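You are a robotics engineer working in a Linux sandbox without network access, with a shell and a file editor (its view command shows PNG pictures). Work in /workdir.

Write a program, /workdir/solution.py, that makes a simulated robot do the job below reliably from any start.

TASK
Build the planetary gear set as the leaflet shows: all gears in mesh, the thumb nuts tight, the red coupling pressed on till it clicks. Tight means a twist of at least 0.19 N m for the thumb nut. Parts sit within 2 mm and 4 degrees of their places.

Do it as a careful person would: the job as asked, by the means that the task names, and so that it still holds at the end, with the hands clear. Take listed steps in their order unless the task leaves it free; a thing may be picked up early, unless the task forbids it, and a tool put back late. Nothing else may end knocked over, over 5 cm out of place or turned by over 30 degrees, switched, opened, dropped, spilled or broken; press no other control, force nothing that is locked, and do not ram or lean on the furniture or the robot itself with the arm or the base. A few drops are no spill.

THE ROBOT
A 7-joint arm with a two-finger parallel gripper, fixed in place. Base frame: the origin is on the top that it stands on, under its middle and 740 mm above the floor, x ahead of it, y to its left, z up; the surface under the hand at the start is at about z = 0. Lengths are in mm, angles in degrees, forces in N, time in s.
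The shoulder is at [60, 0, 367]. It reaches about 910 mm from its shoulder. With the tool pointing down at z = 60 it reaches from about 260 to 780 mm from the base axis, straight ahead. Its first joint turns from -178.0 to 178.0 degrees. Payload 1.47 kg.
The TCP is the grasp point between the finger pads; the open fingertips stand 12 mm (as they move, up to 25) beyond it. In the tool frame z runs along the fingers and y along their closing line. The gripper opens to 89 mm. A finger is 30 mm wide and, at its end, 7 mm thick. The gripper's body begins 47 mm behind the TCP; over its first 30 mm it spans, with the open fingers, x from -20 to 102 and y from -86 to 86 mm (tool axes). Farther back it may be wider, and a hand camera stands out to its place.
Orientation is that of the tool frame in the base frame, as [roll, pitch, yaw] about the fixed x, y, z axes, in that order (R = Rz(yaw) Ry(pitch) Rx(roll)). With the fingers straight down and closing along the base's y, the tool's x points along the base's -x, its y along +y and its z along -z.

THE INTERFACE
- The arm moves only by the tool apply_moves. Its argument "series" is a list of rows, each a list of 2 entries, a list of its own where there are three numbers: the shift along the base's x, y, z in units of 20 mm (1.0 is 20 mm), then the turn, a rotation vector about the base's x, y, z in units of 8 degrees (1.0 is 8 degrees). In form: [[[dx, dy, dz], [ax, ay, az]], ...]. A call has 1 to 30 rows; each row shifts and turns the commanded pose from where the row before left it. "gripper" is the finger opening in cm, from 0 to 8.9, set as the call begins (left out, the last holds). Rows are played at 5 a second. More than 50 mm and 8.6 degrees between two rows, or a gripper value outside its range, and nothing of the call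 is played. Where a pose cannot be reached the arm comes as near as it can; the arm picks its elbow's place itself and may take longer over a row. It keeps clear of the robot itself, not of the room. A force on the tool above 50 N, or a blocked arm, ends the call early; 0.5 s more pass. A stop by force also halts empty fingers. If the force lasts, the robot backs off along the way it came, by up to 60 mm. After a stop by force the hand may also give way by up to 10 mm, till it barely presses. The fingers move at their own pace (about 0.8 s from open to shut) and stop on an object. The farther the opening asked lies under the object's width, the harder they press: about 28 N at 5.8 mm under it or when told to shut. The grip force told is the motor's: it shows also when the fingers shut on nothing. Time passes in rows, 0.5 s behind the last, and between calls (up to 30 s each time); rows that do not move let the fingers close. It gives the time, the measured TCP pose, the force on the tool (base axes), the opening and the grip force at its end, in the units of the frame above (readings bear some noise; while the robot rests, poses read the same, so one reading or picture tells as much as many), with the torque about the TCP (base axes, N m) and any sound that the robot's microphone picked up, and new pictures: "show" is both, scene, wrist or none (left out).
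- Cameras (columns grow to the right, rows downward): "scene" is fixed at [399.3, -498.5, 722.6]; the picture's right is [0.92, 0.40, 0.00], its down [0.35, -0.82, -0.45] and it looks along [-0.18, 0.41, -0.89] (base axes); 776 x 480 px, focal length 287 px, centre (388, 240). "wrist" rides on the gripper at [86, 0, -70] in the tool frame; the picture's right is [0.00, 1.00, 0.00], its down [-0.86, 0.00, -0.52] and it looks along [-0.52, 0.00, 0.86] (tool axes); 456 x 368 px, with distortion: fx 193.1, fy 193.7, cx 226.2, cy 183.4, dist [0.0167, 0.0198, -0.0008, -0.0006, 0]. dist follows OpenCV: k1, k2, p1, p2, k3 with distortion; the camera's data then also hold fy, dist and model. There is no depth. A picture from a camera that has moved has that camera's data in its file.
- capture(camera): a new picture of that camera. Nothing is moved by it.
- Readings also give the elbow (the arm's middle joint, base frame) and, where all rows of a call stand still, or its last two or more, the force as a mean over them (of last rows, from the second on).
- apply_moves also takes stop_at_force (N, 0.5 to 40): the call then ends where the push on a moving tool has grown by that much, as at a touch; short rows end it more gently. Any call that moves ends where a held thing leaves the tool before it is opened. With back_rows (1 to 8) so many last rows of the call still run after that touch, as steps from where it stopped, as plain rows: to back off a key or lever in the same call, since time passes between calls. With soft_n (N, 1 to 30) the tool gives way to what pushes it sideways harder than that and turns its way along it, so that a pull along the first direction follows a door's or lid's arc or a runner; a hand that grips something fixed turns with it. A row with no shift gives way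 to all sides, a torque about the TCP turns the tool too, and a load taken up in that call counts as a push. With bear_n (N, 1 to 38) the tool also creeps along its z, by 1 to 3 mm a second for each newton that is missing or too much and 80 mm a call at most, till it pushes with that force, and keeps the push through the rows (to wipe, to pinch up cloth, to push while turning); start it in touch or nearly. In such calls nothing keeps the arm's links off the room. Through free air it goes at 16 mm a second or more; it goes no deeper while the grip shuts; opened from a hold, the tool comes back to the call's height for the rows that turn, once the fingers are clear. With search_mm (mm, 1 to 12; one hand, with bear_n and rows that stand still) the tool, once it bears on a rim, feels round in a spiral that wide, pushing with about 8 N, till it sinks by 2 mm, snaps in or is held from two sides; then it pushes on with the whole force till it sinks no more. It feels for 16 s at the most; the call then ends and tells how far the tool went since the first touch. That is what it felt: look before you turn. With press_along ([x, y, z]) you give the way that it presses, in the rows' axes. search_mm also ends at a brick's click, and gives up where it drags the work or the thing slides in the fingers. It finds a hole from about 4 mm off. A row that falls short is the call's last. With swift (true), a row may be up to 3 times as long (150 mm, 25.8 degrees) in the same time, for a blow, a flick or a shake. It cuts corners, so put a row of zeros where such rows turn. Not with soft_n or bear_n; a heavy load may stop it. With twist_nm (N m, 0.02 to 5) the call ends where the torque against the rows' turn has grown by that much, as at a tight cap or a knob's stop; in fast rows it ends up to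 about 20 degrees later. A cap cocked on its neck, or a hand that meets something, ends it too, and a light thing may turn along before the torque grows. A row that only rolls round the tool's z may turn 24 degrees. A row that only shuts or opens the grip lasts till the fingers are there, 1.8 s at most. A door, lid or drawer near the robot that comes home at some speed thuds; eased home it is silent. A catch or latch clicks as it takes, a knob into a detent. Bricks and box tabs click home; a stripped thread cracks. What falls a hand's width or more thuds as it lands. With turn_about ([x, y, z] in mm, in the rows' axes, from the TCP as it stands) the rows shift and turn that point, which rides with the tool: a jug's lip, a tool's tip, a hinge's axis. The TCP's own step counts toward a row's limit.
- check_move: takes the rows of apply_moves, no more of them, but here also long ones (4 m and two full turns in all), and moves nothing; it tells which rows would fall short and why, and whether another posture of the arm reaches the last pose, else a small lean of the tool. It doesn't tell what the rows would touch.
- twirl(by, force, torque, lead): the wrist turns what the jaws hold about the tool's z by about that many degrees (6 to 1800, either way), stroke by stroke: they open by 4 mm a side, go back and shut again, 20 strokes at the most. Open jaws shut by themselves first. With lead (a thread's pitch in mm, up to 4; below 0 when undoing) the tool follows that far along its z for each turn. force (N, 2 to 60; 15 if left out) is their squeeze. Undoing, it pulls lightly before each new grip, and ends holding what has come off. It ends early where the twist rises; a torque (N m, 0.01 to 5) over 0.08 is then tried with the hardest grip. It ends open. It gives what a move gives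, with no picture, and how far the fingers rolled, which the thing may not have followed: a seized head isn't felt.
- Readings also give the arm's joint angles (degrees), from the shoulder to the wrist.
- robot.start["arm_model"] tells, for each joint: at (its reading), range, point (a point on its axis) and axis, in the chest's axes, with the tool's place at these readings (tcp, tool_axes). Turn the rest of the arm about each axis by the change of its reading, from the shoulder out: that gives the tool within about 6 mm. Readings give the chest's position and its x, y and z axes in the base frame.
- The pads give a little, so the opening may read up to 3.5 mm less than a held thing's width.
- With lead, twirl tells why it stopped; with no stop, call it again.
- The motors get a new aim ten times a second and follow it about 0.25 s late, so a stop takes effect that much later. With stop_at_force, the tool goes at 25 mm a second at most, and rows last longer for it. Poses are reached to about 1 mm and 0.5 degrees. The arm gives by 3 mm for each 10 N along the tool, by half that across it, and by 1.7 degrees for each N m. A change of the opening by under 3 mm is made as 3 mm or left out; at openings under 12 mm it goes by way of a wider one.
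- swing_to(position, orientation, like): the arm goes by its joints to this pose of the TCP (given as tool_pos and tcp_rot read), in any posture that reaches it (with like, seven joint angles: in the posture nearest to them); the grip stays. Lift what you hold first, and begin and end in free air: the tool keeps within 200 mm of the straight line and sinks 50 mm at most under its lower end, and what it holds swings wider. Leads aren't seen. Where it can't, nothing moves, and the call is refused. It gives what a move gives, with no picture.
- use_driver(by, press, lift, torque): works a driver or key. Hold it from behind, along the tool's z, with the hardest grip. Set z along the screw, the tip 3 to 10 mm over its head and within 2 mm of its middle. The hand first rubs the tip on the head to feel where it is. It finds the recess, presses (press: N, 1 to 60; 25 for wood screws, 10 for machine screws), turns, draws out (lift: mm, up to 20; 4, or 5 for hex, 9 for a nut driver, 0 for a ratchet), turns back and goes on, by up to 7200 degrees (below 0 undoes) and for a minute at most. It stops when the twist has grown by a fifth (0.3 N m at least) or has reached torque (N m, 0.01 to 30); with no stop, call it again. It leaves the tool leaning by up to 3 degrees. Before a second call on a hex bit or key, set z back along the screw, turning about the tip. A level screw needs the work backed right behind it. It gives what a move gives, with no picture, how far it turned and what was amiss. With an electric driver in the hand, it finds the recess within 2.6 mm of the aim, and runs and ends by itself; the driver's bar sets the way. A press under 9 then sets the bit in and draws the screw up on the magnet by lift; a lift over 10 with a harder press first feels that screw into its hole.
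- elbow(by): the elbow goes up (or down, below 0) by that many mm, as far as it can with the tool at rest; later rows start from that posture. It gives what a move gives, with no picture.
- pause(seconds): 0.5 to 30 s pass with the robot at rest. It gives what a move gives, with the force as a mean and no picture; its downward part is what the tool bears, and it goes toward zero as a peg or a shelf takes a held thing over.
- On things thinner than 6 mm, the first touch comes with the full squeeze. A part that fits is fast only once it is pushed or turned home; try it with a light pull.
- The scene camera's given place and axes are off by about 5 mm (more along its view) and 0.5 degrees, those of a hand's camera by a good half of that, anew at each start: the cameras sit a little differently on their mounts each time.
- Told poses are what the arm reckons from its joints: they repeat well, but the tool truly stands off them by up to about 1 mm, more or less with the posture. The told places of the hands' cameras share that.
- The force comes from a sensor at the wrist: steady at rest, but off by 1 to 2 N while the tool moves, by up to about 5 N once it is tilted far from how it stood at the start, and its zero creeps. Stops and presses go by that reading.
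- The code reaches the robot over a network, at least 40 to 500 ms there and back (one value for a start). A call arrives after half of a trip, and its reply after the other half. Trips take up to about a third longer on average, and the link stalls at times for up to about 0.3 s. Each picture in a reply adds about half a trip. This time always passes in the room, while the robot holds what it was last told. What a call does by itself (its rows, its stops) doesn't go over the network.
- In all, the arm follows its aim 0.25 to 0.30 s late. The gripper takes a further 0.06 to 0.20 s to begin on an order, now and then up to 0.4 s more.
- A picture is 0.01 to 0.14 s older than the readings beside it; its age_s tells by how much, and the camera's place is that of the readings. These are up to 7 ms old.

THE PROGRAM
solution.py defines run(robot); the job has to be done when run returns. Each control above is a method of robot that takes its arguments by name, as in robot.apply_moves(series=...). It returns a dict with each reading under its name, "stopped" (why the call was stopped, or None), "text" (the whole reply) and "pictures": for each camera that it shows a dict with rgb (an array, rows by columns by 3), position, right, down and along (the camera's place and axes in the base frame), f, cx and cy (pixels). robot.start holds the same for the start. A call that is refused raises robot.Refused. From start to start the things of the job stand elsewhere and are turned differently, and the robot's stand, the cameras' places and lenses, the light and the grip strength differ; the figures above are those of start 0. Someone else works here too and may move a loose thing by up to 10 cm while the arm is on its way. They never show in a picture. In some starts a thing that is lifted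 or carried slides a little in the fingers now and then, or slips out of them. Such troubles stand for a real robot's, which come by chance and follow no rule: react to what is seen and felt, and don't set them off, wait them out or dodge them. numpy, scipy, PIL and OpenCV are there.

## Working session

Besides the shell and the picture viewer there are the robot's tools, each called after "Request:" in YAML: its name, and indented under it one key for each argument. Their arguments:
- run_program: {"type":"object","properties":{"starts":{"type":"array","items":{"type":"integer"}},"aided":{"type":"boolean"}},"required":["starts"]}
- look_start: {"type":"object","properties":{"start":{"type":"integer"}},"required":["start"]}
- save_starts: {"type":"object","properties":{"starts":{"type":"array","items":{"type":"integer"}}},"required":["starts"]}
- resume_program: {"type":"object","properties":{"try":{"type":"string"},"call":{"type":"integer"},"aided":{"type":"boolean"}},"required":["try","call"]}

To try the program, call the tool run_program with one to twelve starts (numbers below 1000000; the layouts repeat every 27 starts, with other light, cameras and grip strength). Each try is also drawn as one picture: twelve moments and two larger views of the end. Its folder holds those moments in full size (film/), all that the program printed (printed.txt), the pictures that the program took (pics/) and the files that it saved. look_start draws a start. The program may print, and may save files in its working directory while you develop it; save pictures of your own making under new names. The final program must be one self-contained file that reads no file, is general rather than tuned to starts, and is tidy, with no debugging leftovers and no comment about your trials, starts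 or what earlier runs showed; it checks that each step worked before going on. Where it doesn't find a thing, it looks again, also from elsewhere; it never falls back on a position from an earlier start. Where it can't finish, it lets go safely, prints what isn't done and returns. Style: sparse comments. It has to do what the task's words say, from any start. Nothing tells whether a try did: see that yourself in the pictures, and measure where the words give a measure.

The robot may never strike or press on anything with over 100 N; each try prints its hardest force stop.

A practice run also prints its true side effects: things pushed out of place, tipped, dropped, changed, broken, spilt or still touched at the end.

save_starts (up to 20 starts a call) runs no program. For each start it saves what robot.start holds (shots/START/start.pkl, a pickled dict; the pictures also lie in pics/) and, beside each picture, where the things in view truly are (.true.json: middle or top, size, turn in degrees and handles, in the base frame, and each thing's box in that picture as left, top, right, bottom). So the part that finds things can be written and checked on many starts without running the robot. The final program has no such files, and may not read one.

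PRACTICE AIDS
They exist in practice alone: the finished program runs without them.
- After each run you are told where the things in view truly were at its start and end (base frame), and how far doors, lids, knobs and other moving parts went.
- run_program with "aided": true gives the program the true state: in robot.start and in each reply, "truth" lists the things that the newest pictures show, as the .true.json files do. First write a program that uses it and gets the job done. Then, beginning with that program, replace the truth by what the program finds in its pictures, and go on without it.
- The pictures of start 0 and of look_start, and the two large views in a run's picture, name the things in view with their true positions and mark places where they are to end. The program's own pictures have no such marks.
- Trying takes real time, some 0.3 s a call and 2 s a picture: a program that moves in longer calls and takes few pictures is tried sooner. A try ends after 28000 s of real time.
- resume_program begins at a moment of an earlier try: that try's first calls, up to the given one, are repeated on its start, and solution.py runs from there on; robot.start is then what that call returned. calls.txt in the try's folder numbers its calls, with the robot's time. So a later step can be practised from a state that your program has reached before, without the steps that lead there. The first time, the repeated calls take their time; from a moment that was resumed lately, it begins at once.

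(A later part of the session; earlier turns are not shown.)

View /workdir/dev/a.png

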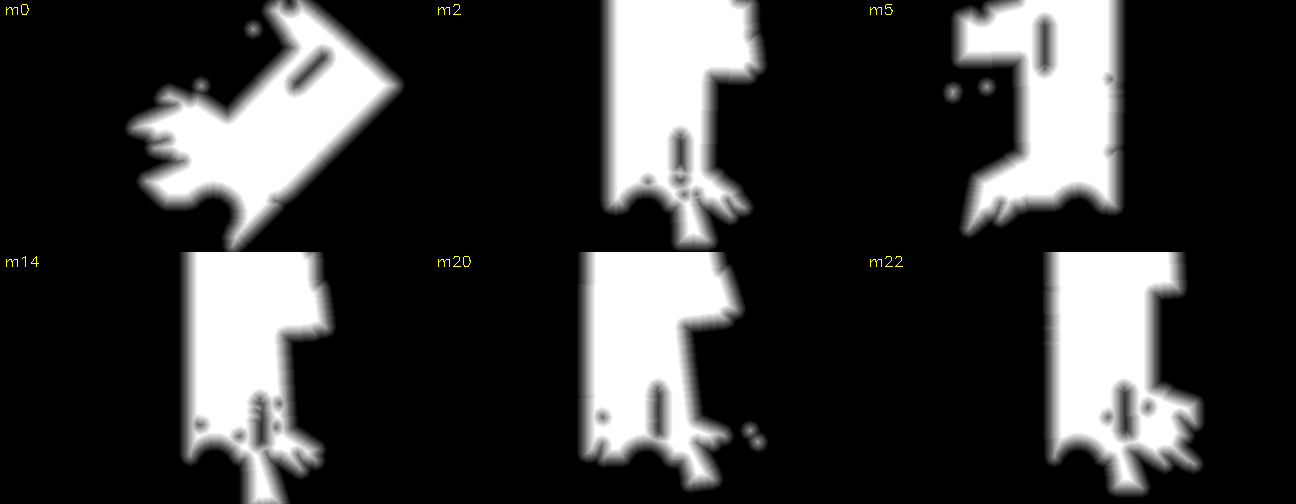

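```bash
cd /workdir; wc src/*.py; cat src/a_geom.py
```

```text
  271  1364 10617 src/a_geom.py
  352  2222 17632 src/b_vision.py
  141   629  6275 src/c_arm.py
  285  2005 15769 src/d_plan.py
  512  2579 24268 src/e_job.py
 1561  8799 74561 total
"""Builds the planetary gear set in the leaflet's order. Units: mm, degrees, N."""
from dataclasses import dataclass, field
from functools import cached_property
from itertools import product

import cv2
import numpy as np
from scipy.spatial.transform import Rotation

EYE3 = np.eye(3)
UP = EYE3[2]


class Trouble(Exception):
    """A step did not work out."""


# ---------------------------------------------------------------- geometry

def turn(vector):
    return Rotation.from_rotvec(np.radians(vector)).as_matrix()


def turn_between(a, b):
    return np.degrees(Rotation.from_matrix(b @ a.T).as_rotvec())


def spin(angle):
    return turn([0, 0, angle])


def wrap(angle, period=360.0):
    return (angle + period / 2) % period - period / 2


def bearing(v):
    return float(np.degrees(np.arctan2(v[1], v[0])))


def polar(radius, angle, z=0.0):
    a = np.radians(angle)
    return np.stack(np.broadcast_arrays(radius * np.cos(a), radius * np.sin(a), z), -1)


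def unit(v):
    return v / (np.linalg.norm(v, axis=-1, keepdims=True) + 1e-12)


def level_gap(a, b):
    return np.linalg.norm((np.asarray(a) - b)[..., :2], axis=-1)


def ramp(x, zero, one):
    return np.clip((x - zero) / (one - zero), 0, 1).astype(np.float32)


def grid(*axes):
    return np.stack(np.meshgrid(*axes, indexing="ij"), -1).reshape(-1, len(axes)).astype(float)


def disc(radius, step):
    ticks = np.arange(-(radius // step), radius // step + 1) * step
    points = grid(ticks, ticks, [0])
    return points[np.linalg.norm(points, axis=1) <= radius + 1e-6]


@dataclass
class Pose:
    p: np.ndarray
    R: np.ndarray = field(default_factory=lambda: EYE3)

    def __call__(self, points):
        return np.asarray(points, float) @ self.R.T + self.p

    def __matmul__(self, other):
        return Pose(self(other.p), self.R @ other.R)

    def inverse(self):
        return Pose(-self.p @ self.R, self.R.T)

    def moved(self, shift=0.0, rotation=(0, 0, 0)):
        return Pose(self.p + shift, turn(rotation) @ self.R)

    @property
    def axis(self):
        return self.R[:, 2]

    @property
    def yaw(self):
        return bearing(self.R[:, 1]) - 90

    @property
    def lean(self):
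        return float(np.degrees(np.arccos(np.clip(self.R[2, 2], -1, 1))))


# ---------------------------------------------------------------- the parts

STEEL, DARK, GOLD, BRONZE, RED, BLUE, BENCH = range(7)
FLOOR_Z, SEAT_Z, POST_Z, STUD_Z = 14.0, 21.5, 47.0, 65.0
PIN_SPOTS = polar(33.75, np.array([90.0, 210.0, 330.0]))
POST_SPOTS = polar(36.0, np.array([30.0, 150.0, 270.0]))
TEETH = {"ring": 42, "planet": 15, "sun": 12}


def circle(radius, z, at=(0, 0, 0)):
    """Edge samples: rows of point and tangent."""
    angles = np.linspace(0, 360, int(np.clip(radius * 3, 20, 72)), endpoint=False)
    return np.hstack([polar(radius, angles, z) + at, polar(1.0, angles + 90)])


def flanks(count, z, profile):
    """Edge samples on tooth flanks; the profile lists radius and half width."""
    profile = np.array(profile, float)
    one = np.c_[(profile[1:] + profile[:-1]) / 2, np.full(len(profile) - 1, z),
                unit(np.diff(profile, axis=0)), np.zeros(len(profile) - 1)]
    tooth = np.vstack([one, one * [1, -1, 1, 1, -1, 1]]).reshape(-1, 3)
    return np.vstack([(tooth @ spin(360 * k / count).T).reshape(-1, 6) for k in range(count)])


def square(half, z):
    side = np.array([[half, y, z, 0, 1, 0] for y in np.linspace(-half + 14, half - 14, 14)])
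    return np.vstack([(side.reshape(-1, 3) @ spin(90 * k).T).reshape(-1, 6) for k in range(4)])


class Shape:
    """Upright cylinders (x, y, radius, bottom, top, bore, colour, smooth) and sharp edges."""

    def __init__(self, solids, edges):
        self.solids = np.array(solids, float).reshape(-1, 8)
        self.edges = np.vstack(edges)
        self.radius = float((np.hypot(*self.solids[:, :2].T) + self.solids[:, 2]).max())
        self.height = float(self.solids[:, 4].max())

    def plus(self, other, pose):
        solids = other.solids.copy()
        solids[:, :2] = pose(solids[:, :3] * [1, 1, 0])[:, :2]
        solids[:, 3:5] += pose.p[2]
        edges = np.hstack([pose(other.edges[:, :3]), other.edges[:, 3:] @ pose.R.T])
        return Shape(np.vstack([self.solids, solids]), [self.edges, edges])

    def behind(self, other, pose):
        """This shape, partly hidden by another whose own edges do not count."""
        solids = self.plus(other, pose).solids
        solids[len(self.solids):, 7] = 0
        return Shape(solids, [self.edges])

    def cast(self, eye, rays):
        """First hit of each ray: how far along it, which solid, and the normal there."""
        x, y, radius, bottom, top, bore = self.solids.T[:6, :, None]
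        ox, oy = eye[0] - x, eye[1] - y
        dx, dy, dz = rays.T
        dz = np.where(abs(dz) < 1e-9, 1e-9, dz)
        a, b = dx * dx + dy * dy + 1e-12, ox * dx + oy * dy

        def crossing(r):
            square_root = np.sqrt(np.maximum(b * b - a * (ox * ox + oy * oy - r * r), 0))
            return (-b - square_root) / a, (-b + square_root) / a

        (near, far), (bore_near, bore_far) = crossing(radius), crossing(bore)
        low, high = (bottom - eye[2]) / dz, (top - eye[2]) / dz
        cap = np.minimum(low, high)
        enter, leave = np.maximum(near, cap), np.minimum(far, np.maximum(low, high))
        inside = (bore_near < enter) & (enter < bore_far)
        enter = np.where(inside, bore_far, enter)
        enter = np.where(enter < leave, enter, np.inf)
        which, each = enter.argmin(0), np.arange(len(rays))
        depth = enter[which, each]
        t = np.where(np.isfinite(depth), depth, 0)
        normal = unit(np.c_[ox[which, 0] + t * dx, oy[which, 0] + t * dy, 0 * t])
        on_cap = depth == cap[which, each]
        normal[on_cap] = -np.sign(dz[on_cap, None]) * UP
        normal[inside[which, each]] = 0
        return depth, which, normal

    def outline(self, eye):
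        """The edges and flank contours that an eye (in the shape's frame) sees."""
        rows = [self.edges]
        for x, y, radius, bottom, top, _, _, smooth in self.solids:
            away = eye[:2] - (x, y)
            if smooth and np.hypot(*away) > 1.5 * radius:
                half = np.degrees(np.arccos(radius / np.hypot(*away)))
                steep = np.hypot(*away) / np.linalg.norm([*away, eye[2] - top])
                heights = np.linspace(bottom, top, int((top - bottom) * steep / 1.5) + 2)[1:-1]
                for side in (-half, half):
                    points = polar(radius, bearing(away) + side, heights) + (x, y, 0)
                    rows.append(np.hstack([points, np.tile(UP, (len(points), 1))]))
        rows = np.vstack(rows)
        rays = rows[:, :3] - eye
        seen = self.cast(eye, rays)[0] > 1 - 0.8 / np.linalg.norm(rays, axis=1)
        return rows[seen]

    @cached_property
    def skin(self):
        """Points spread over the surface."""
        points = [self.edges[:, :3]]
        for x, y, radius, bottom, top, bore in self.solids[:, :6]:
            inner = bore if bore > 20 else 0
            rounds = [(radius, z) for z in np.linspace(bottom, top, int((top - bottom) / 4) + 2)]
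            rounds += [(r, z) for r in np.arange(inner, radius, 6) for z in (bottom, top)]
            points += [polar(r, np.linspace(0, 360, int(np.clip(r * 3, 1, 90)), endpoint=False), z) + (x, y, 0)
                       for r, z in rounds]
        return np.vstack(points)


def turned(steps, bore=0.0, edges=()):
    """A round part from its steps (radius, bottom, top, colour, smooth)."""
    rims = [circle(r, z) for r, bottom, top, _, smooth in steps if smooth for z in (bottom, top)]
    return Shape([(0, 0, r, bottom, top, bore, colour, smooth)
                  for r, bottom, top, colour, smooth in steps], rims + list(edges))


SHAPES = {
    "ring": turned([(64.8, 0, 14, DARK, 1)], 55.5, [flanks(42, 14, [(51, 3.0), (55, 0.9)])]),
    "bush": turned([(8.9, 0, 7.5, BRONZE, 1), (12, 7.5, 14.4, BRONZE, 1)], 6, [circle(4.6, 13.5)]),
    "pin": turned([(4.6, 0, 9, STEEL, 0), (10, 9, 16.2, STEEL, 1), (6, 16.2, 48, STEEL, 1),
                   (4.4, 48, 50, STEEL, 0)], 0, [circle(4.2, 50)]),
    "planet": turned([(17.5, 0, 14, STEEL, 0), (11, 14, 24.6, STEEL, 1)], 7,
                     [circle(6, 23.8), flanks(15, 14, [(16.2, 1.9), (18.6, 1.6), (21, 0.5)])]),
    "sun": turned([(4.5, 0, 10, STEEL, 0), (14.5, 10, 24, DARK, 0), (6, 24, 67.5, STEEL, 1),
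                   (4.6, 67.5, 69, STEEL, 0)], 0,
                  [flanks(12, 24, [(12.4, 1.9), (14.8, 1.7), (17.2, 0.5)])]),
    "cover": turned([(45.6, 0, 6, BLUE, 1), (15, 6, 17.6, BLUE, 1)], 7,
                    [circle(6.1, 16.8)] + [circle(6.4, 6, at) for at in PIN_SPOTS]
                    + [circle(3.5, 6, at) for at in POST_SPOTS]),
    "nut": turned([(7, 0, 13, GOLD, 1), (12.4, 13, 23.4, GOLD, 1)], 4, [circle(2.6, 22.5)]),
    "coupling": turned([(14, 0, 19.6, RED, 1), (11, 19.6, 25.5, RED, 0)]),
    "carrier": Shape(
        [(0, 0, 72, 0, FLOOR_Z, 0, DARK, 0), (0, 0, 70, FLOOR_Z, SEAT_Z, 57, DARK, 0),
         (0, 0, 70, SEAT_Z, 25.5, 66.5, DARK, 0)]
        + [(*at[:2], 7.9, FLOOR_Z, POST_Z, 0, DARK, 1) for at in POST_SPOTS]
        + [(*at[:2], 3, POST_Z, STUD_Z, 0, STEEL, 0) for at in POST_SPOTS],
        [square(72, FLOOR_Z), circle(9.05, FLOOR_Z), circle(57, SEAT_Z)]
        + [circle(4.87, FLOOR_Z, at) for at in PIN_SPOTS]
        + [circle(7.7, POST_Z, at) for at in POST_SPOTS]),
}
COUNTS = {"ring": 1, "bush": 1, "pin": 3, "planet": 3, "sun": 1, "cover": 1, "nut": 3, "coupling": 1}
# The turn after which a part looks the same.
PERIODS = {"ring": 360 / 42, "planet": 24.0, "sun": 30.0, "cover": 120.0, "carrier": 360.0}
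# How a part can rest on the bench: the lean of its axis and the height of its foot's middle.
RESTS = {"ring": [(0, 0)], "cover": [(0, 0)], "bush": [(0, 0), (180, 15), (90, 12), (70, 8.5)],
         "pin": [(0, 0), (97, 11.5)], "planet": [(0, 0), (180, 25), (90, 21)],
         "sun": [(0, 0), (0, 5), (104, 22.3)], "nut": [(0, 0), (180, 24), (90, 12.5), (68, 6.5)],
         "coupling": [(0, 0), (180, 26), (90, 14)]}


@dataclass(eq=False)
class Thing:
    kind: str
    pose: Pose
    score: float = 0.0

    @property
    def shape(self):
        return SHAPES[self.kind]

    @property
    def middle(self):
        return self.pose([0, 0, min(self.shape.height / 2, 25)])

    @property
    def upright(self):
        return self.pose.lean < 20

    @property
    def lying(self):
        return 20 <= self.pose.lean < 160

    @property
    def skin(self):
        return self.pose(self.shape.skin)
```

```bash
cd /workdir; cat src/b_vision.py src/c_arm.py
```

```text
# ---------------------------------------------------------------- vision

def tip_reach(opening):
    """How far the fingertips stand beyond the TCP."""
    return float(np.sqrt(55.0 ** 2 - (opening / 2 - 9) ** 2) - 30)


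def finger_boxes(opening, pad=0.0):
    """Corners of the fingers and their knuckles, in the tool frame."""
    y, z = opening / 2, tip_reach(opening)
    boxes = []
    for side in (-1, 1):
        for slices in ([(15, y, y + 7, z), (16, y, y + 13, z - 42)],
                       [(16, y, y + 20, z - 40), (20, y, y + 25, z - 52), (20, y + 10, 88, -50)]):
            boxes.append(np.array([[sx * (half + pad), side * edge, height + pad]
                                   for half, inner, outer, height in slices for sx in (-1, 1)
                                   for edge in (inner - pad, outer + pad)]))
    return boxes


class View:
    """A picture with its camera; tool and opening are given for the hand's camera."""

    def __init__(self, picture, mount=None, tool=None, opening=None):
        self.rgb = np.asarray(picture["rgb"])
        u, _, vt = np.linalg.svd(np.array([picture[k] for k in ("right", "down", "along")], float).T)
        self.told = Pose(np.array(picture["position"], float), u @ vt)
        self.focal = np.array([picture["f"], picture.get("fy", picture["f"])])
        self.centre = np.array([picture["cx"], picture["cy"]])
        self.dist = np.array(picture.get("dist", np.zeros(5)), float)
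        self.tool, self.opening = tool, opening
        self.remount(np.zeros(6) if mount is None else mount)

    def remount(self, mount):
        self.camera = self.told @ Pose(mount[:3], turn(mount[3:]))
        self.eye = self.camera.p

    def pixel(self, points):
        q = (points - self.eye) @ self.camera.R
        depth = np.maximum(q[..., 2], 1e-3)
        x, y = np.clip(q[..., 0] / depth, -3, 3), np.clip(q[..., 1] / depth, -3, 3)
        k1, k2, p1, p2, k3 = self.dist
        r = x * x + y * y
        gain = 1 + r * (k1 + r * (k2 + r * k3))
        bent = np.stack([x * gain + 2 * p1 * x * y + p2 * (r + 2 * x * x),
                         y * gain + 2 * p2 * x * y + p1 * (r + 2 * y * y)], -1)
        return bent * self.focal + self.centre

    @staticmethod
    def sample(image, pixels):
        flat = pixels.reshape(-1, 2).astype(np.float32)
        padded = np.vstack([flat, np.zeros((1024 - len(flat) % 1024, 2), np.float32)])
        out = cv2.remap(image, padded.reshape(-1, 1024, 2), None, cv2.INTER_LINEAR)
        return out.reshape(len(padded), -1)[:len(flat)].reshape(pixels.shape[:-1] + image.shape[2:])

    @cached_property
    def clear(self):
        """1 where the hand is not in the picture."""
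        mask = np.zeros(self.rgb.shape[:2], np.uint8)
        mask[3:-3, 3:-3] = 1
        if self.tool is not None:
            body = grid([21], [-60, 0, 60], [-47, -62])
            for box in finger_boxes(self.opening, 0.8) + [body]:
                hull = cv2.convexHull(self.pixel(self.tool(box)).round().astype(np.int32))
                cv2.fillConvexPoly(mask, hull, 0)
            mask[int(self.pixel(self.tool([20, 0, -47]))[1]) - 10:] = 0
        return mask.astype(np.float32)

    @cached_property
    def tones(self):
        return cv2.GaussianBlur(np.sqrt(self.rgb.astype(np.float32) / 255), (0, 0), 0.6)

    @cached_property
    def colours(self):
        """How much each pixel looks like each material, judged against the bench's own colour."""
        r, g, b = cv2.split(cv2.GaussianBlur(self.rgb.astype(np.float32), (0, 0), 0.7) + 4)
        light, red, warm = np.log((r + g + b) / 3), np.log(r / g), np.log((r + g) / 2 / b)
        lit = (light > np.log(55)) & (self.clear > 0)
        # The bench is the warmest of the picture's large even areas.
        counts, bins = np.histogram(warm[lit & (abs(red - 0.08) < 0.15)], 80, (-0.15, 0.65))
        counts = np.convolve(counts, np.ones(7), "same")
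        peaks = [k for k in range(80) if counts[k] == counts[max(k - 5, 0):k + 6].max()
                 and counts[k] >= 0.2 * counts.max()]
        bench = lit & (abs(warm - bins[peaks[-1]]) < 0.06)
        if bench.sum() < 200:
            return np.zeros((7,) + light.shape, np.float32)
        weight = bench.astype(np.float32)

        def beside(image):
            blur = lambda a: cv2.blur(cv2.blur(a, (31, 31)), (31, 31))
            return image - (blur(image * weight) + 0.02 * np.median(image[bench])) / (blur(weight) + 0.02)

        light, red, warm = beside(light), beside(red), beside(warm)
        blue = ramp(warm, -0.5, -0.75)
        vivid = ramp(warm, 0.12, 0.3)
        is_red = ramp(red, 0.55, 0.8)
        orange = ramp(red / np.maximum(warm, 0.1), 0.27, 0.42)
        dull = (1 - blue) * (1 - is_red) * (1 - vivid)
        grey = np.maximum(ramp(warm, -0.05, -0.13), ramp(light, -0.7, -1.0))
        glare = ramp(light, 0.25, 0.45)
        return np.stack([
            dull * np.maximum(grey, glare), dull * grey * ramp(light, -0.05, -0.35),
            np.maximum(vivid * (1 - orange) * (1 - is_red), 0.7 * glare),
            np.maximum(vivid * orange * (1 - is_red), 0.7 * glare), is_red, blue,
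            dull * (1 - np.maximum(grey, glare))]) * self.clear

    def edges(self, shape, pose):
        """The shape's visible edge points, with their pixels and normals in the picture."""
        rows = shape.outline(pose.inverse()(self.eye))
        points = pose(rows[:, :3])
        pixels = self.pixel(points)
        along = unit(self.pixel(points + 0.1 * rows[:, 3:] @ pose.R.T) - pixels)
        seen = self.sample(self.clear, pixels) > 0.99
        return points[seen], pixels[seen], along[seen][:, ::-1] * (1, -1)

    def sharpness(self, pixels, normals):
        """Contrast across an edge less the contrast along it, from 0 to 1."""
        step = lambda d: np.linalg.norm(
            self.sample(self.tones, pixels + d) - self.sample(self.tones, pixels - d), axis=-1)
        contrast = np.maximum(step(0.8 * normals) - step(0.8 * normals[..., ::-1] * (1, -1)), 0)
        return contrast / (contrast + 0.05)

    def snap(self, pixels, normals, span):
        """Offsets along the normals to the nearest strong edges, and how far to trust them."""
        steps = np.arange(-span - 0.75, span + 0.76, 0.25)
        tones = self.sample(self.tones, pixels[:, None] + steps[:, None] * normals[:, None])
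        slope, steps = np.linalg.norm(tones[:, 4:] - tones[:, :-4], axis=2), steps[2:-2]
        before, middle, after = slope[:, :-2], slope[:, 1:-1], slope[:, 2:]
        peaks = middle * ((middle >= before) & (middle > after))
        best = (peaks * np.exp(-0.7 * (steps[1:-1] / span) ** 2)).argmax(1)
        a, b, c, peak = (m[np.arange(len(best)), best] for m in (before, middle, after, peaks))
        fine = np.clip((a - c) / np.minimum(a - 2 * b + c, -1e-9) / 8, -0.25, 0.25)
        return steps[1:-1][best] + fine, peak ** 2 / (peak ** 2 + 0.04 ** 2)


def edge_scores(views, shape, pose, shifts=np.zeros((1, 3))):
    total, count = np.zeros(len(shifts)), 0
    for view in views:
        points, _, normals = view.edges(shape, pose)
        pixels = view.pixel(points + shifts[:, None])
        total += (view.sharpness(pixels, normals) * view.sample(view.clear, pixels)).sum(1)
        count += len(points)
    return total / max(count, 25)


def edge_search(views, shape, poses, shifts):
    scores = np.array([edge_scores(views, shape, pose, shifts) for pose in poses])
    i, j = np.unravel_index(scores.argmax(), scores.shape)
    return poses[i].moved(shifts[j])


def robust_step(slopes, offsets, trust, span, prior):
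    """One weighted Gauss-Newton step for unknowns that are scaled to unit uncertainty."""
    step = np.zeros(len(prior))
    for _ in range(4):
        weight = trust / (1 + ((offsets - slopes @ step) / (span / 3)) ** 2)
        step = np.linalg.solve((slopes.T * weight) @ slopes + np.eye(len(prior)),
                               (slopes.T * weight) @ offsets - prior)
    return step


def edge_fit(views, shape, pose, freedom, spans=(3, 2, 1.5, 1.5), pivot=0.0):
    """Draws a shape onto its edges. Freedom lists the likely shifts and turns, in rows of six."""
    freedom = np.array(freedom, float)
    lift = Pose(UP * pivot)
    total = np.zeros(len(freedom))
    for span in spans:
        slopes, offsets, trust = [], [], []
        for view in views:
            points, pixels, normals = view.edges(shape, pose)
            arms = points - pose(lift.p)
            slopes.append(np.array([
                ((view.pixel(points + 0.01 * (f[:3] + np.cross(np.radians(f[3:]), arms))) - pixels)
                 * normals).sum(1) * 100 for f in freedom]).T)
            offset, weight = view.snap(pixels, normals, span)
            offsets.append(offset)
            trust.append(weight)
        step = robust_step(np.vstack(slopes), np.hstack(offsets), np.hstack(trust), span, total)
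        total += step
        change = step @ freedom
        pose = (pose @ lift).moved(change[:3], change[3:]) @ lift.inverse()
    return pose


def freedom(x=0.0, y=0.0, z=0.0, roll=0.0, pitch=0.0, yaw=0.0, axes=EYE3):
    rows = np.diag([x, y, z, roll, pitch, yaw])
    return (rows[rows.any(1)].reshape(-1, 3) @ axes.T).reshape(-1, 6)


def fit_mount(views, pose):
    """Finds how the hand's camera really sits, from pictures of the bare carrier."""
    shape = SHAPES["carrier"]
    scale = np.array([3, 3, 3, 0.4, 0.4, 0.4, 20, 20, 20])
    placed = lambda v: pose.moved([v[6], v[7], 0], [0, 0, v[8]])
    total = np.zeros(9)
    for span in (7, 6, 4, 3, 2, 1.5, 1.5):
        slopes, offsets, trust = [], [], []
        for view in views:
            view.remount((total * scale)[:6])
            points, pixels, normals = view.edges(shape, placed(total * scale))
            points = placed(total * scale).inverse()(points)
            columns = []
            for nudged in (total + 0.01 * np.eye(9)) * scale:
                view.remount(nudged[:6])
                columns.append(((view.pixel(placed(nudged)(points)) - pixels) * normals).sum(1) * 100)
            slopes.append(np.array(columns).T)
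            offset, weight = view.snap(pixels, normals, span)
            offsets.append(offset)
            trust.append(weight)
        total += robust_step(np.vstack(slopes), np.hstack(offsets), np.hstack(trust), span, total)
    for view in views:
        view.remount((total * scale)[:6])
    return (total * scale)[:6], placed(total * scale)


def colour_scores(views, shape, pose, shifts):
    """How well each solid shows its colour, and how little of it there is all around."""
    centre = pose([0, 0, shape.height / 2])
    half = np.hypot(shape.radius, shape.height / 2) + 9
    ticks = np.linspace(-half, half, 45)
    band = np.ones((2 * int(round(2.5 / (ticks[1] - ticks[0]))) + 1,) * 2, np.uint8)
    band = band if band.size > 1 else np.ones((3, 3), np.uint8)
    local = pose.inverse()
    total, weights = np.zeros(len(shifts)), np.zeros(len(shifts))
    for view in views:
        distance = np.linalg.norm(centre - view.eye)
        sight = (centre - view.eye) / distance
        if sight[2] > -0.4 or view.sample(view.clear, view.pixel(centre)) < 0.5:
            continue
        right = unit(np.cross(sight, [0.01, 0.02, 1]))
        points = centre + grid(ticks, ticks) @ np.array([right, np.cross(sight, right)])
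        depth, which, normal = shape.cast(local(view.eye), (points - view.eye) @ pose.R)
        hit = np.isfinite(depth)
        grown = cv2.dilate(hit.reshape(45, 45).astype(np.uint8), band)
        around = (cv2.dilate(grown, band) > grown).ravel()
        colour = shape.solids[which, 6].astype(int)
        rise = (normal @ pose.R.T)[:, 2]
        # Steep steel faces mirror the bench.
        solid = hit & normal.any(1) & ((rise > 0.5) | (colour != STEEL))
        if not solid.any():
            continue
        slide = (view.pixel(centre + shifts) - view.pixel(centre))[:, None]

        def share(image, chosen):
            pixels = view.pixel(points[chosen]) + slide
            seen = view.sample(view.clear, pixels).sum(1)
            return view.sample(image, pixels).sum(1) / np.maximum(seen, 1), seen / chosen.sum()

        inside, area = 0.0, 0.0
        for k in np.unique(which[solid]):
            chosen = solid & (which == k)
            value, seen = share(view.colours[int(shape.solids[k, 6])], chosen)
            inside, area = inside + value * seen * chosen.sum() ** 0.5, area + seen * chosen.sum() ** 0.5
        outside, seen = share(view.colours[np.bincount(colour[solid]).argmax()], around)
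        weight = seen ** 3 / distance ** 2
        total += weight * (inside / np.maximum(area, 1e-6) - outside)
        weights += weight
    return total / (weights + 0.15 / 300 ** 2)


def bench_share(views, points, colour=BENCH):
    """In what share of the views that show them the points have this colour behind them."""
    shown, seen = np.zeros(len(points)), np.zeros(len(points))
    for view in views:
        pixels = view.pixel(points)
        weight = (np.maximum(view.eye[2] - points[:, 2], 0) / np.linalg.norm(view.eye - points, axis=1)) ** 3
        shown += weight * view.sample(view.colours[colour], pixels)
        seen += weight * view.sample(view.clear, pixels)
    return shown / (seen + 1e-3), seen


def best_fit(views, kind, spot, lean, foot):
    """The place and heading near a spot at which a part's colours fit best."""
    shape, shifts = SHAPES[kind], disc(21 if lean % 180 else 9, 3)
    poses = [Pose(UP * foot, spin(heading) @ turn([0, lean, 0]))
             for heading in (np.arange(0, 360, 20) if lean % 180 else [0])]
    poses = [pose.moved((spot - Thing(kind, pose).middle) * (1, 1, 0)) for pose in poses]
    scores = np.array([colour_scores(views, shape, pose, shifts) for pose in poses])
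    i, j = np.unravel_index(scores.argmax(), scores.shape)
    pose, shifts = poses[i].moved(shifts[j]), disc(3, 1)
    scores = colour_scores(views, shape, pose, shifts)
    return Thing(kind, pose.moved(shifts[scores.argmax()]), float(scores.max()))


def plan_peaks(views, colour, z, radius, centre, half, bore):
    """Spots where a disc of this colour at this height stands out from its surroundings."""
    step = 3.0 if radius < 30 else 5.0
    ticks = np.arange(-half, half, step)
    points = grid(ticks + centre[0], ticks + centre[1], [z])
    share, _ = bench_share(views, points, colour)
    reach = np.arange(-((radius + 16) // step), (radius + 16) // step + 1) * step
    r = np.hypot(*np.meshgrid(reach, reach))
    inner = (r <= radius) & (r >= bore)
    outer = ((r > radius + 6) & (r < radius + 16)) | (r < bore - 6)
    response = cv2.filter2D(share.reshape(len(ticks), -1), -1, inner / inner.sum() - outer / outer.sum())
    peaks = np.flatnonzero((response == cv2.dilate(response, np.ones((9, 9), np.uint8))) & (response > 0.12))
    return points[peaks[np.argsort(-response.ravel()[peaks])]] * (1, 1, 0)


def detect(views, kind, centre, plausible):
    """Rated candidates for a kind of part on the bench, in each way that it can rest."""
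    solids = SHAPES[kind].solids
    _, _, radius, _, top, bore, colour, _ = solids[solids[:, 2].argmax()]
    spots = [spot for spot in plan_peaks(views, int(colour), top, radius, centre, 520, bore * (bore > 20))
             if plausible(spot, radius)][:8 + 4 * COUNTS[kind]]
    found = []
    for lean, foot in RESTS[kind]:
        fits = [best_fit(nearest(views, spot), kind, spot, lean, foot) for spot in spots]
        fits = sorted((fit for fit in fits if fit.score > 0.3), key=lambda fit: -fit.score)
        found += [appraise(nearest(views, fit.middle), fit, 2.5) for fit in fits[:COUNTS[kind] + 3]]
    return found


def nearest(views, point):
    showing = [view for view in views if view.sample(view.clear, view.pixel(point)) > 0.5]
    return sorted(showing, key=lambda view: np.linalg.norm(view.eye - point))[:4]


def spun(pose, angles):
    return [pose @ Pose(np.zeros(3), spin(angle)) for angle in angles]


def appraise(views, thing, reach):
    """Draws a resting part onto its edges and rates it by both its edges and its colours."""
    if not views:
        return Thing(thing.kind, thing.pose)
    shape, period, middle = thing.shape, PERIODS.get(thing.kind), thing.middle
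    poses = spun(thing.pose, np.arange(0, period, min(period / 8, 4)) if period else [0])
    if thing.lying:
        poses = [Pose(middle, spin(a)) @ pose.moved(-middle) for pose in poses[::2] for a in (-10, -5, 0, 5, 10)]
    pose = edge_search(views, shape, poses, disc(reach, max(reach / 6, 0.75)))
    pose = edge_fit(views, shape, pose, freedom(1.5, 1.5, yaw=3 if thing.lying or period else 0),
                    (2, 1.5, 1.5), min(shape.height / 2, 25))
    score = edge_scores(views, shape, pose) + colour_scores(views, shape, pose, np.zeros((1, 3)))
    return Thing(thing.kind, pose, float(score[0]))


def carrier_spot(view):
    """The likeliest place of a large dark thing with bench around it, and its rating."""
    ticks, reach = np.arange(-800, 800, 8.0), np.arange(-128, 129, 8.0)
    points, r = grid(ticks, ticks, [10]), np.hypot(*np.meshgrid(reach, reach))
    pixels = view.pixel(points)

    def share(colour, zone, least):
        mean = lambda image: cv2.filter2D(view.sample(image, pixels).reshape(len(ticks), -1), -1, zone / zone.sum())
        return (mean(view.colours[colour]) / np.maximum(mean(view.clear), least)).ravel()

    scores = share(DARK, r < 68, 0.7) * share(BENCH, (r > 100) & (r < 128), 0.6)
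    scores *= abs(np.hypot(*points[:, :2].T) - 540) < 240
    return float(scores.max()), points[scores.argmax()] * (1, 1, 0)


# ---------------------------------------------------------------- the arm

FINGERS_DOWN = np.diag([1.0, -1.0, -1.0])
STILL = [[0, 0, 0], [0, 0, 0]]


def hand_pose(p, heading, tilt=0.0):
    """Fingers down, the camera toward the heading, the fingertips tilted toward it."""
    return Pose(np.array(p, float), spin(heading) @ turn([0, -tilt, 0]) @ FINGERS_DOWN)


def heading_of(pose):
    return bearing(pose.R[:, 1]) + 90


def line(a, b, step=40.0, angle=8.0):
    shift, rotation = b.p - a.p, turn_between(a.R, b.R)
    count = int(max(np.linalg.norm(shift) / step, np.linalg.norm(rotation) / angle)) + 1
    return [a.moved(shift * k / count, rotation * k / count) for k in range(1, count + 1)]


class Arm:
    def __init__(self, robot):
        self.robot, self.mount, self.heard = robot, np.zeros(6), ""
        self.note(robot.start)
        model = robot.start["arm_model"]
        chest = Pose(np.array(robot.start["chest position"]), np.array(robot.start["chest axes"]).T)
        self.links = (chest(model["point"]), np.array(model["axis"]) @ chest.R.T, np.array(model["at"]))
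        self.link_tool = Pose(chest(model["tcp"]), self.pose.R)
        self.limits = np.array(model["range"])
        self.shoulder = self.links[0][1]

    def note(self, reply):
        rotation = Rotation.from_euler("xyz", reply["tcp_rot"], degrees=True).as_matrix()
        self.pose = Pose(np.array(reply["tool_pos"], float), rotation)
        self.force, self.moment = np.array(reply["wrist_force"]), np.array(reply["moment"])
        self.joints, self.opening = np.array(reply["joint angles"]), reply["opening"]
        self.stopped, self.reply = reply["stopped"], reply
        self.heard += str(reply.get("heard", ""))

    def call(self, name, **arguments):
        try:
            self.note(getattr(self.robot, name)(**arguments))
        except self.robot.Refused as refusal:
            raise Trouble(f"{name} was refused: {refusal}") from refusal

    def azimuth(self, p):
        return bearing(p - self.shoulder)

    def radius(self, p):
        return float(level_gap(p, self.shoulder))

    def spare_reach(self, pose):
        """How much farther the arm could stretch toward this pose."""
        wrist = pose.inverse()(self.shoulder) + (0, 0, 246.8)
        return 648.5 - float(np.hypot(wrist[2], np.hypot(*wrist[:2]) - 76))

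    def plain_posture(self, pose):
        """Joint angles for a pose, with the elbow straight above the line to the hand."""
        azimuth = self.azimuth(pose.p)
        q = np.array([azimuth, 20, 0, 110, 0, 50, wrap(azimuth - heading_of(pose))])
        for _ in range(80):
            frame, points, axes = Pose(np.zeros(3)), [], []
            for point, axis, angle in zip(*self.links[:2], q - self.links[2]):
                points.append(frame(point))
                axes.append(frame.R @ axis)
                rotation = turn(axis * angle)
                frame = frame @ Pose(point - rotation @ point, rotation)
            tool = frame @ self.link_tool
            error = np.r_[pose.p - tool.p, 300 * np.radians(turn_between(tool.R, pose.R))]
            if np.linalg.norm(error) < 0.1:
                break
            slopes = np.vstack([np.cross(axes, tool.p - points).T, 300 * np.array(axes).T])
            slopes[:, 2] = 0
            step = np.degrees(slopes.T @ np.linalg.solve(slopes @ slopes.T + 25 * np.eye(6), error))
            q = np.clip(q + step * min(1, 15 / abs(step).max()), *self.limits.T)
        return q

    def swing(self, pose):
        angles = Rotation.from_matrix(pose.R).as_euler("xyz", degrees=True)
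        self.call("swing_to", position=pose.p.tolist(), orientation=angles.tolist(),
                  like=self.plain_posture(pose).tolist())

    def arc(self, a, b, step=45.0):
        """Poses from a to b that go round the base and keep the last joint in its range."""
        def parts(pose):
            azimuth, heading = self.azimuth(pose.p), heading_of(pose)
            return (np.array([self.radius(pose.p), azimuth, pose.p[2], wrap(heading - azimuth)]),
                    spin(-heading) @ pose.R)

        (first, tilted), (last, tilt) = parts(a), parts(b)
        rotation = turn_between(tilted, tilt)

        def between(share):
            radius, azimuth, z, roll = first + (last - first) * share
            return Pose(polar(radius, azimuth, z) + self.shoulder * (1, 1, 0),
                        spin(azimuth + roll) @ turn(rotation * share) @ tilted)

        fine = [between(share) for share in np.linspace(0, 1, 9)]
        count = int(8 * max(max(np.linalg.norm(v.p - u.p) / step, np.linalg.norm(turn_between(u.R, v.R)) / 8.2)
                            for u, v in zip(fine, fine[1:]))) + 1
        return [between(k / count) for k in range(1, count + 1)]

    def rows(self, poses):
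        return [[((b.p - a.p) / 20).tolist(), (turn_between(a.R, b.R) / 8).tolist()]
                for a, b in zip([self.pose] + poses, poses)]

    def can_follow(self, poses):
        rows = self.rows(poses[::-1][::len(poses) // 25 + 1][::-1])
        return "every row is in reach" in self.robot.check_move(series=rows)["text"]

    def follow(self, poses, **options):
        """Plays a path; tells whether it ran to its end."""
        rows = self.rows([pose for a, b in zip([self.pose] + poses, poses) for pose in line(a, b, 48, 8.4)])
        for first in range(0, len(rows), 30):
            self.call("apply_moves", series=rows[first:first + 30], **options)
            if self.stopped:
                return False
        return True

    def move(self, pose, step=40.0, **options):
        return self.follow(line(self.pose, pose, step), **options)

    def settle(self, pose, within=0.35):
        for _ in range(3):
            if (np.linalg.norm(pose.p - self.pose.p) < within
                    and np.linalg.norm(turn_between(self.pose.R, pose.R)) < 0.4):
                break
            self.move(pose)

    def wait(self, rows=1, **options):
        self.call("apply_moves", series=[STILL] * rows, **options)

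    def grip(self, opening):
        self.wait(gripper=float(np.clip(opening / 10, 0, 8.9)))

    def look(self):
        self.wait(show="wrist")
        return View(self.reply["pictures"]["wrist"], self.mount, self.pose, self.opening)
```

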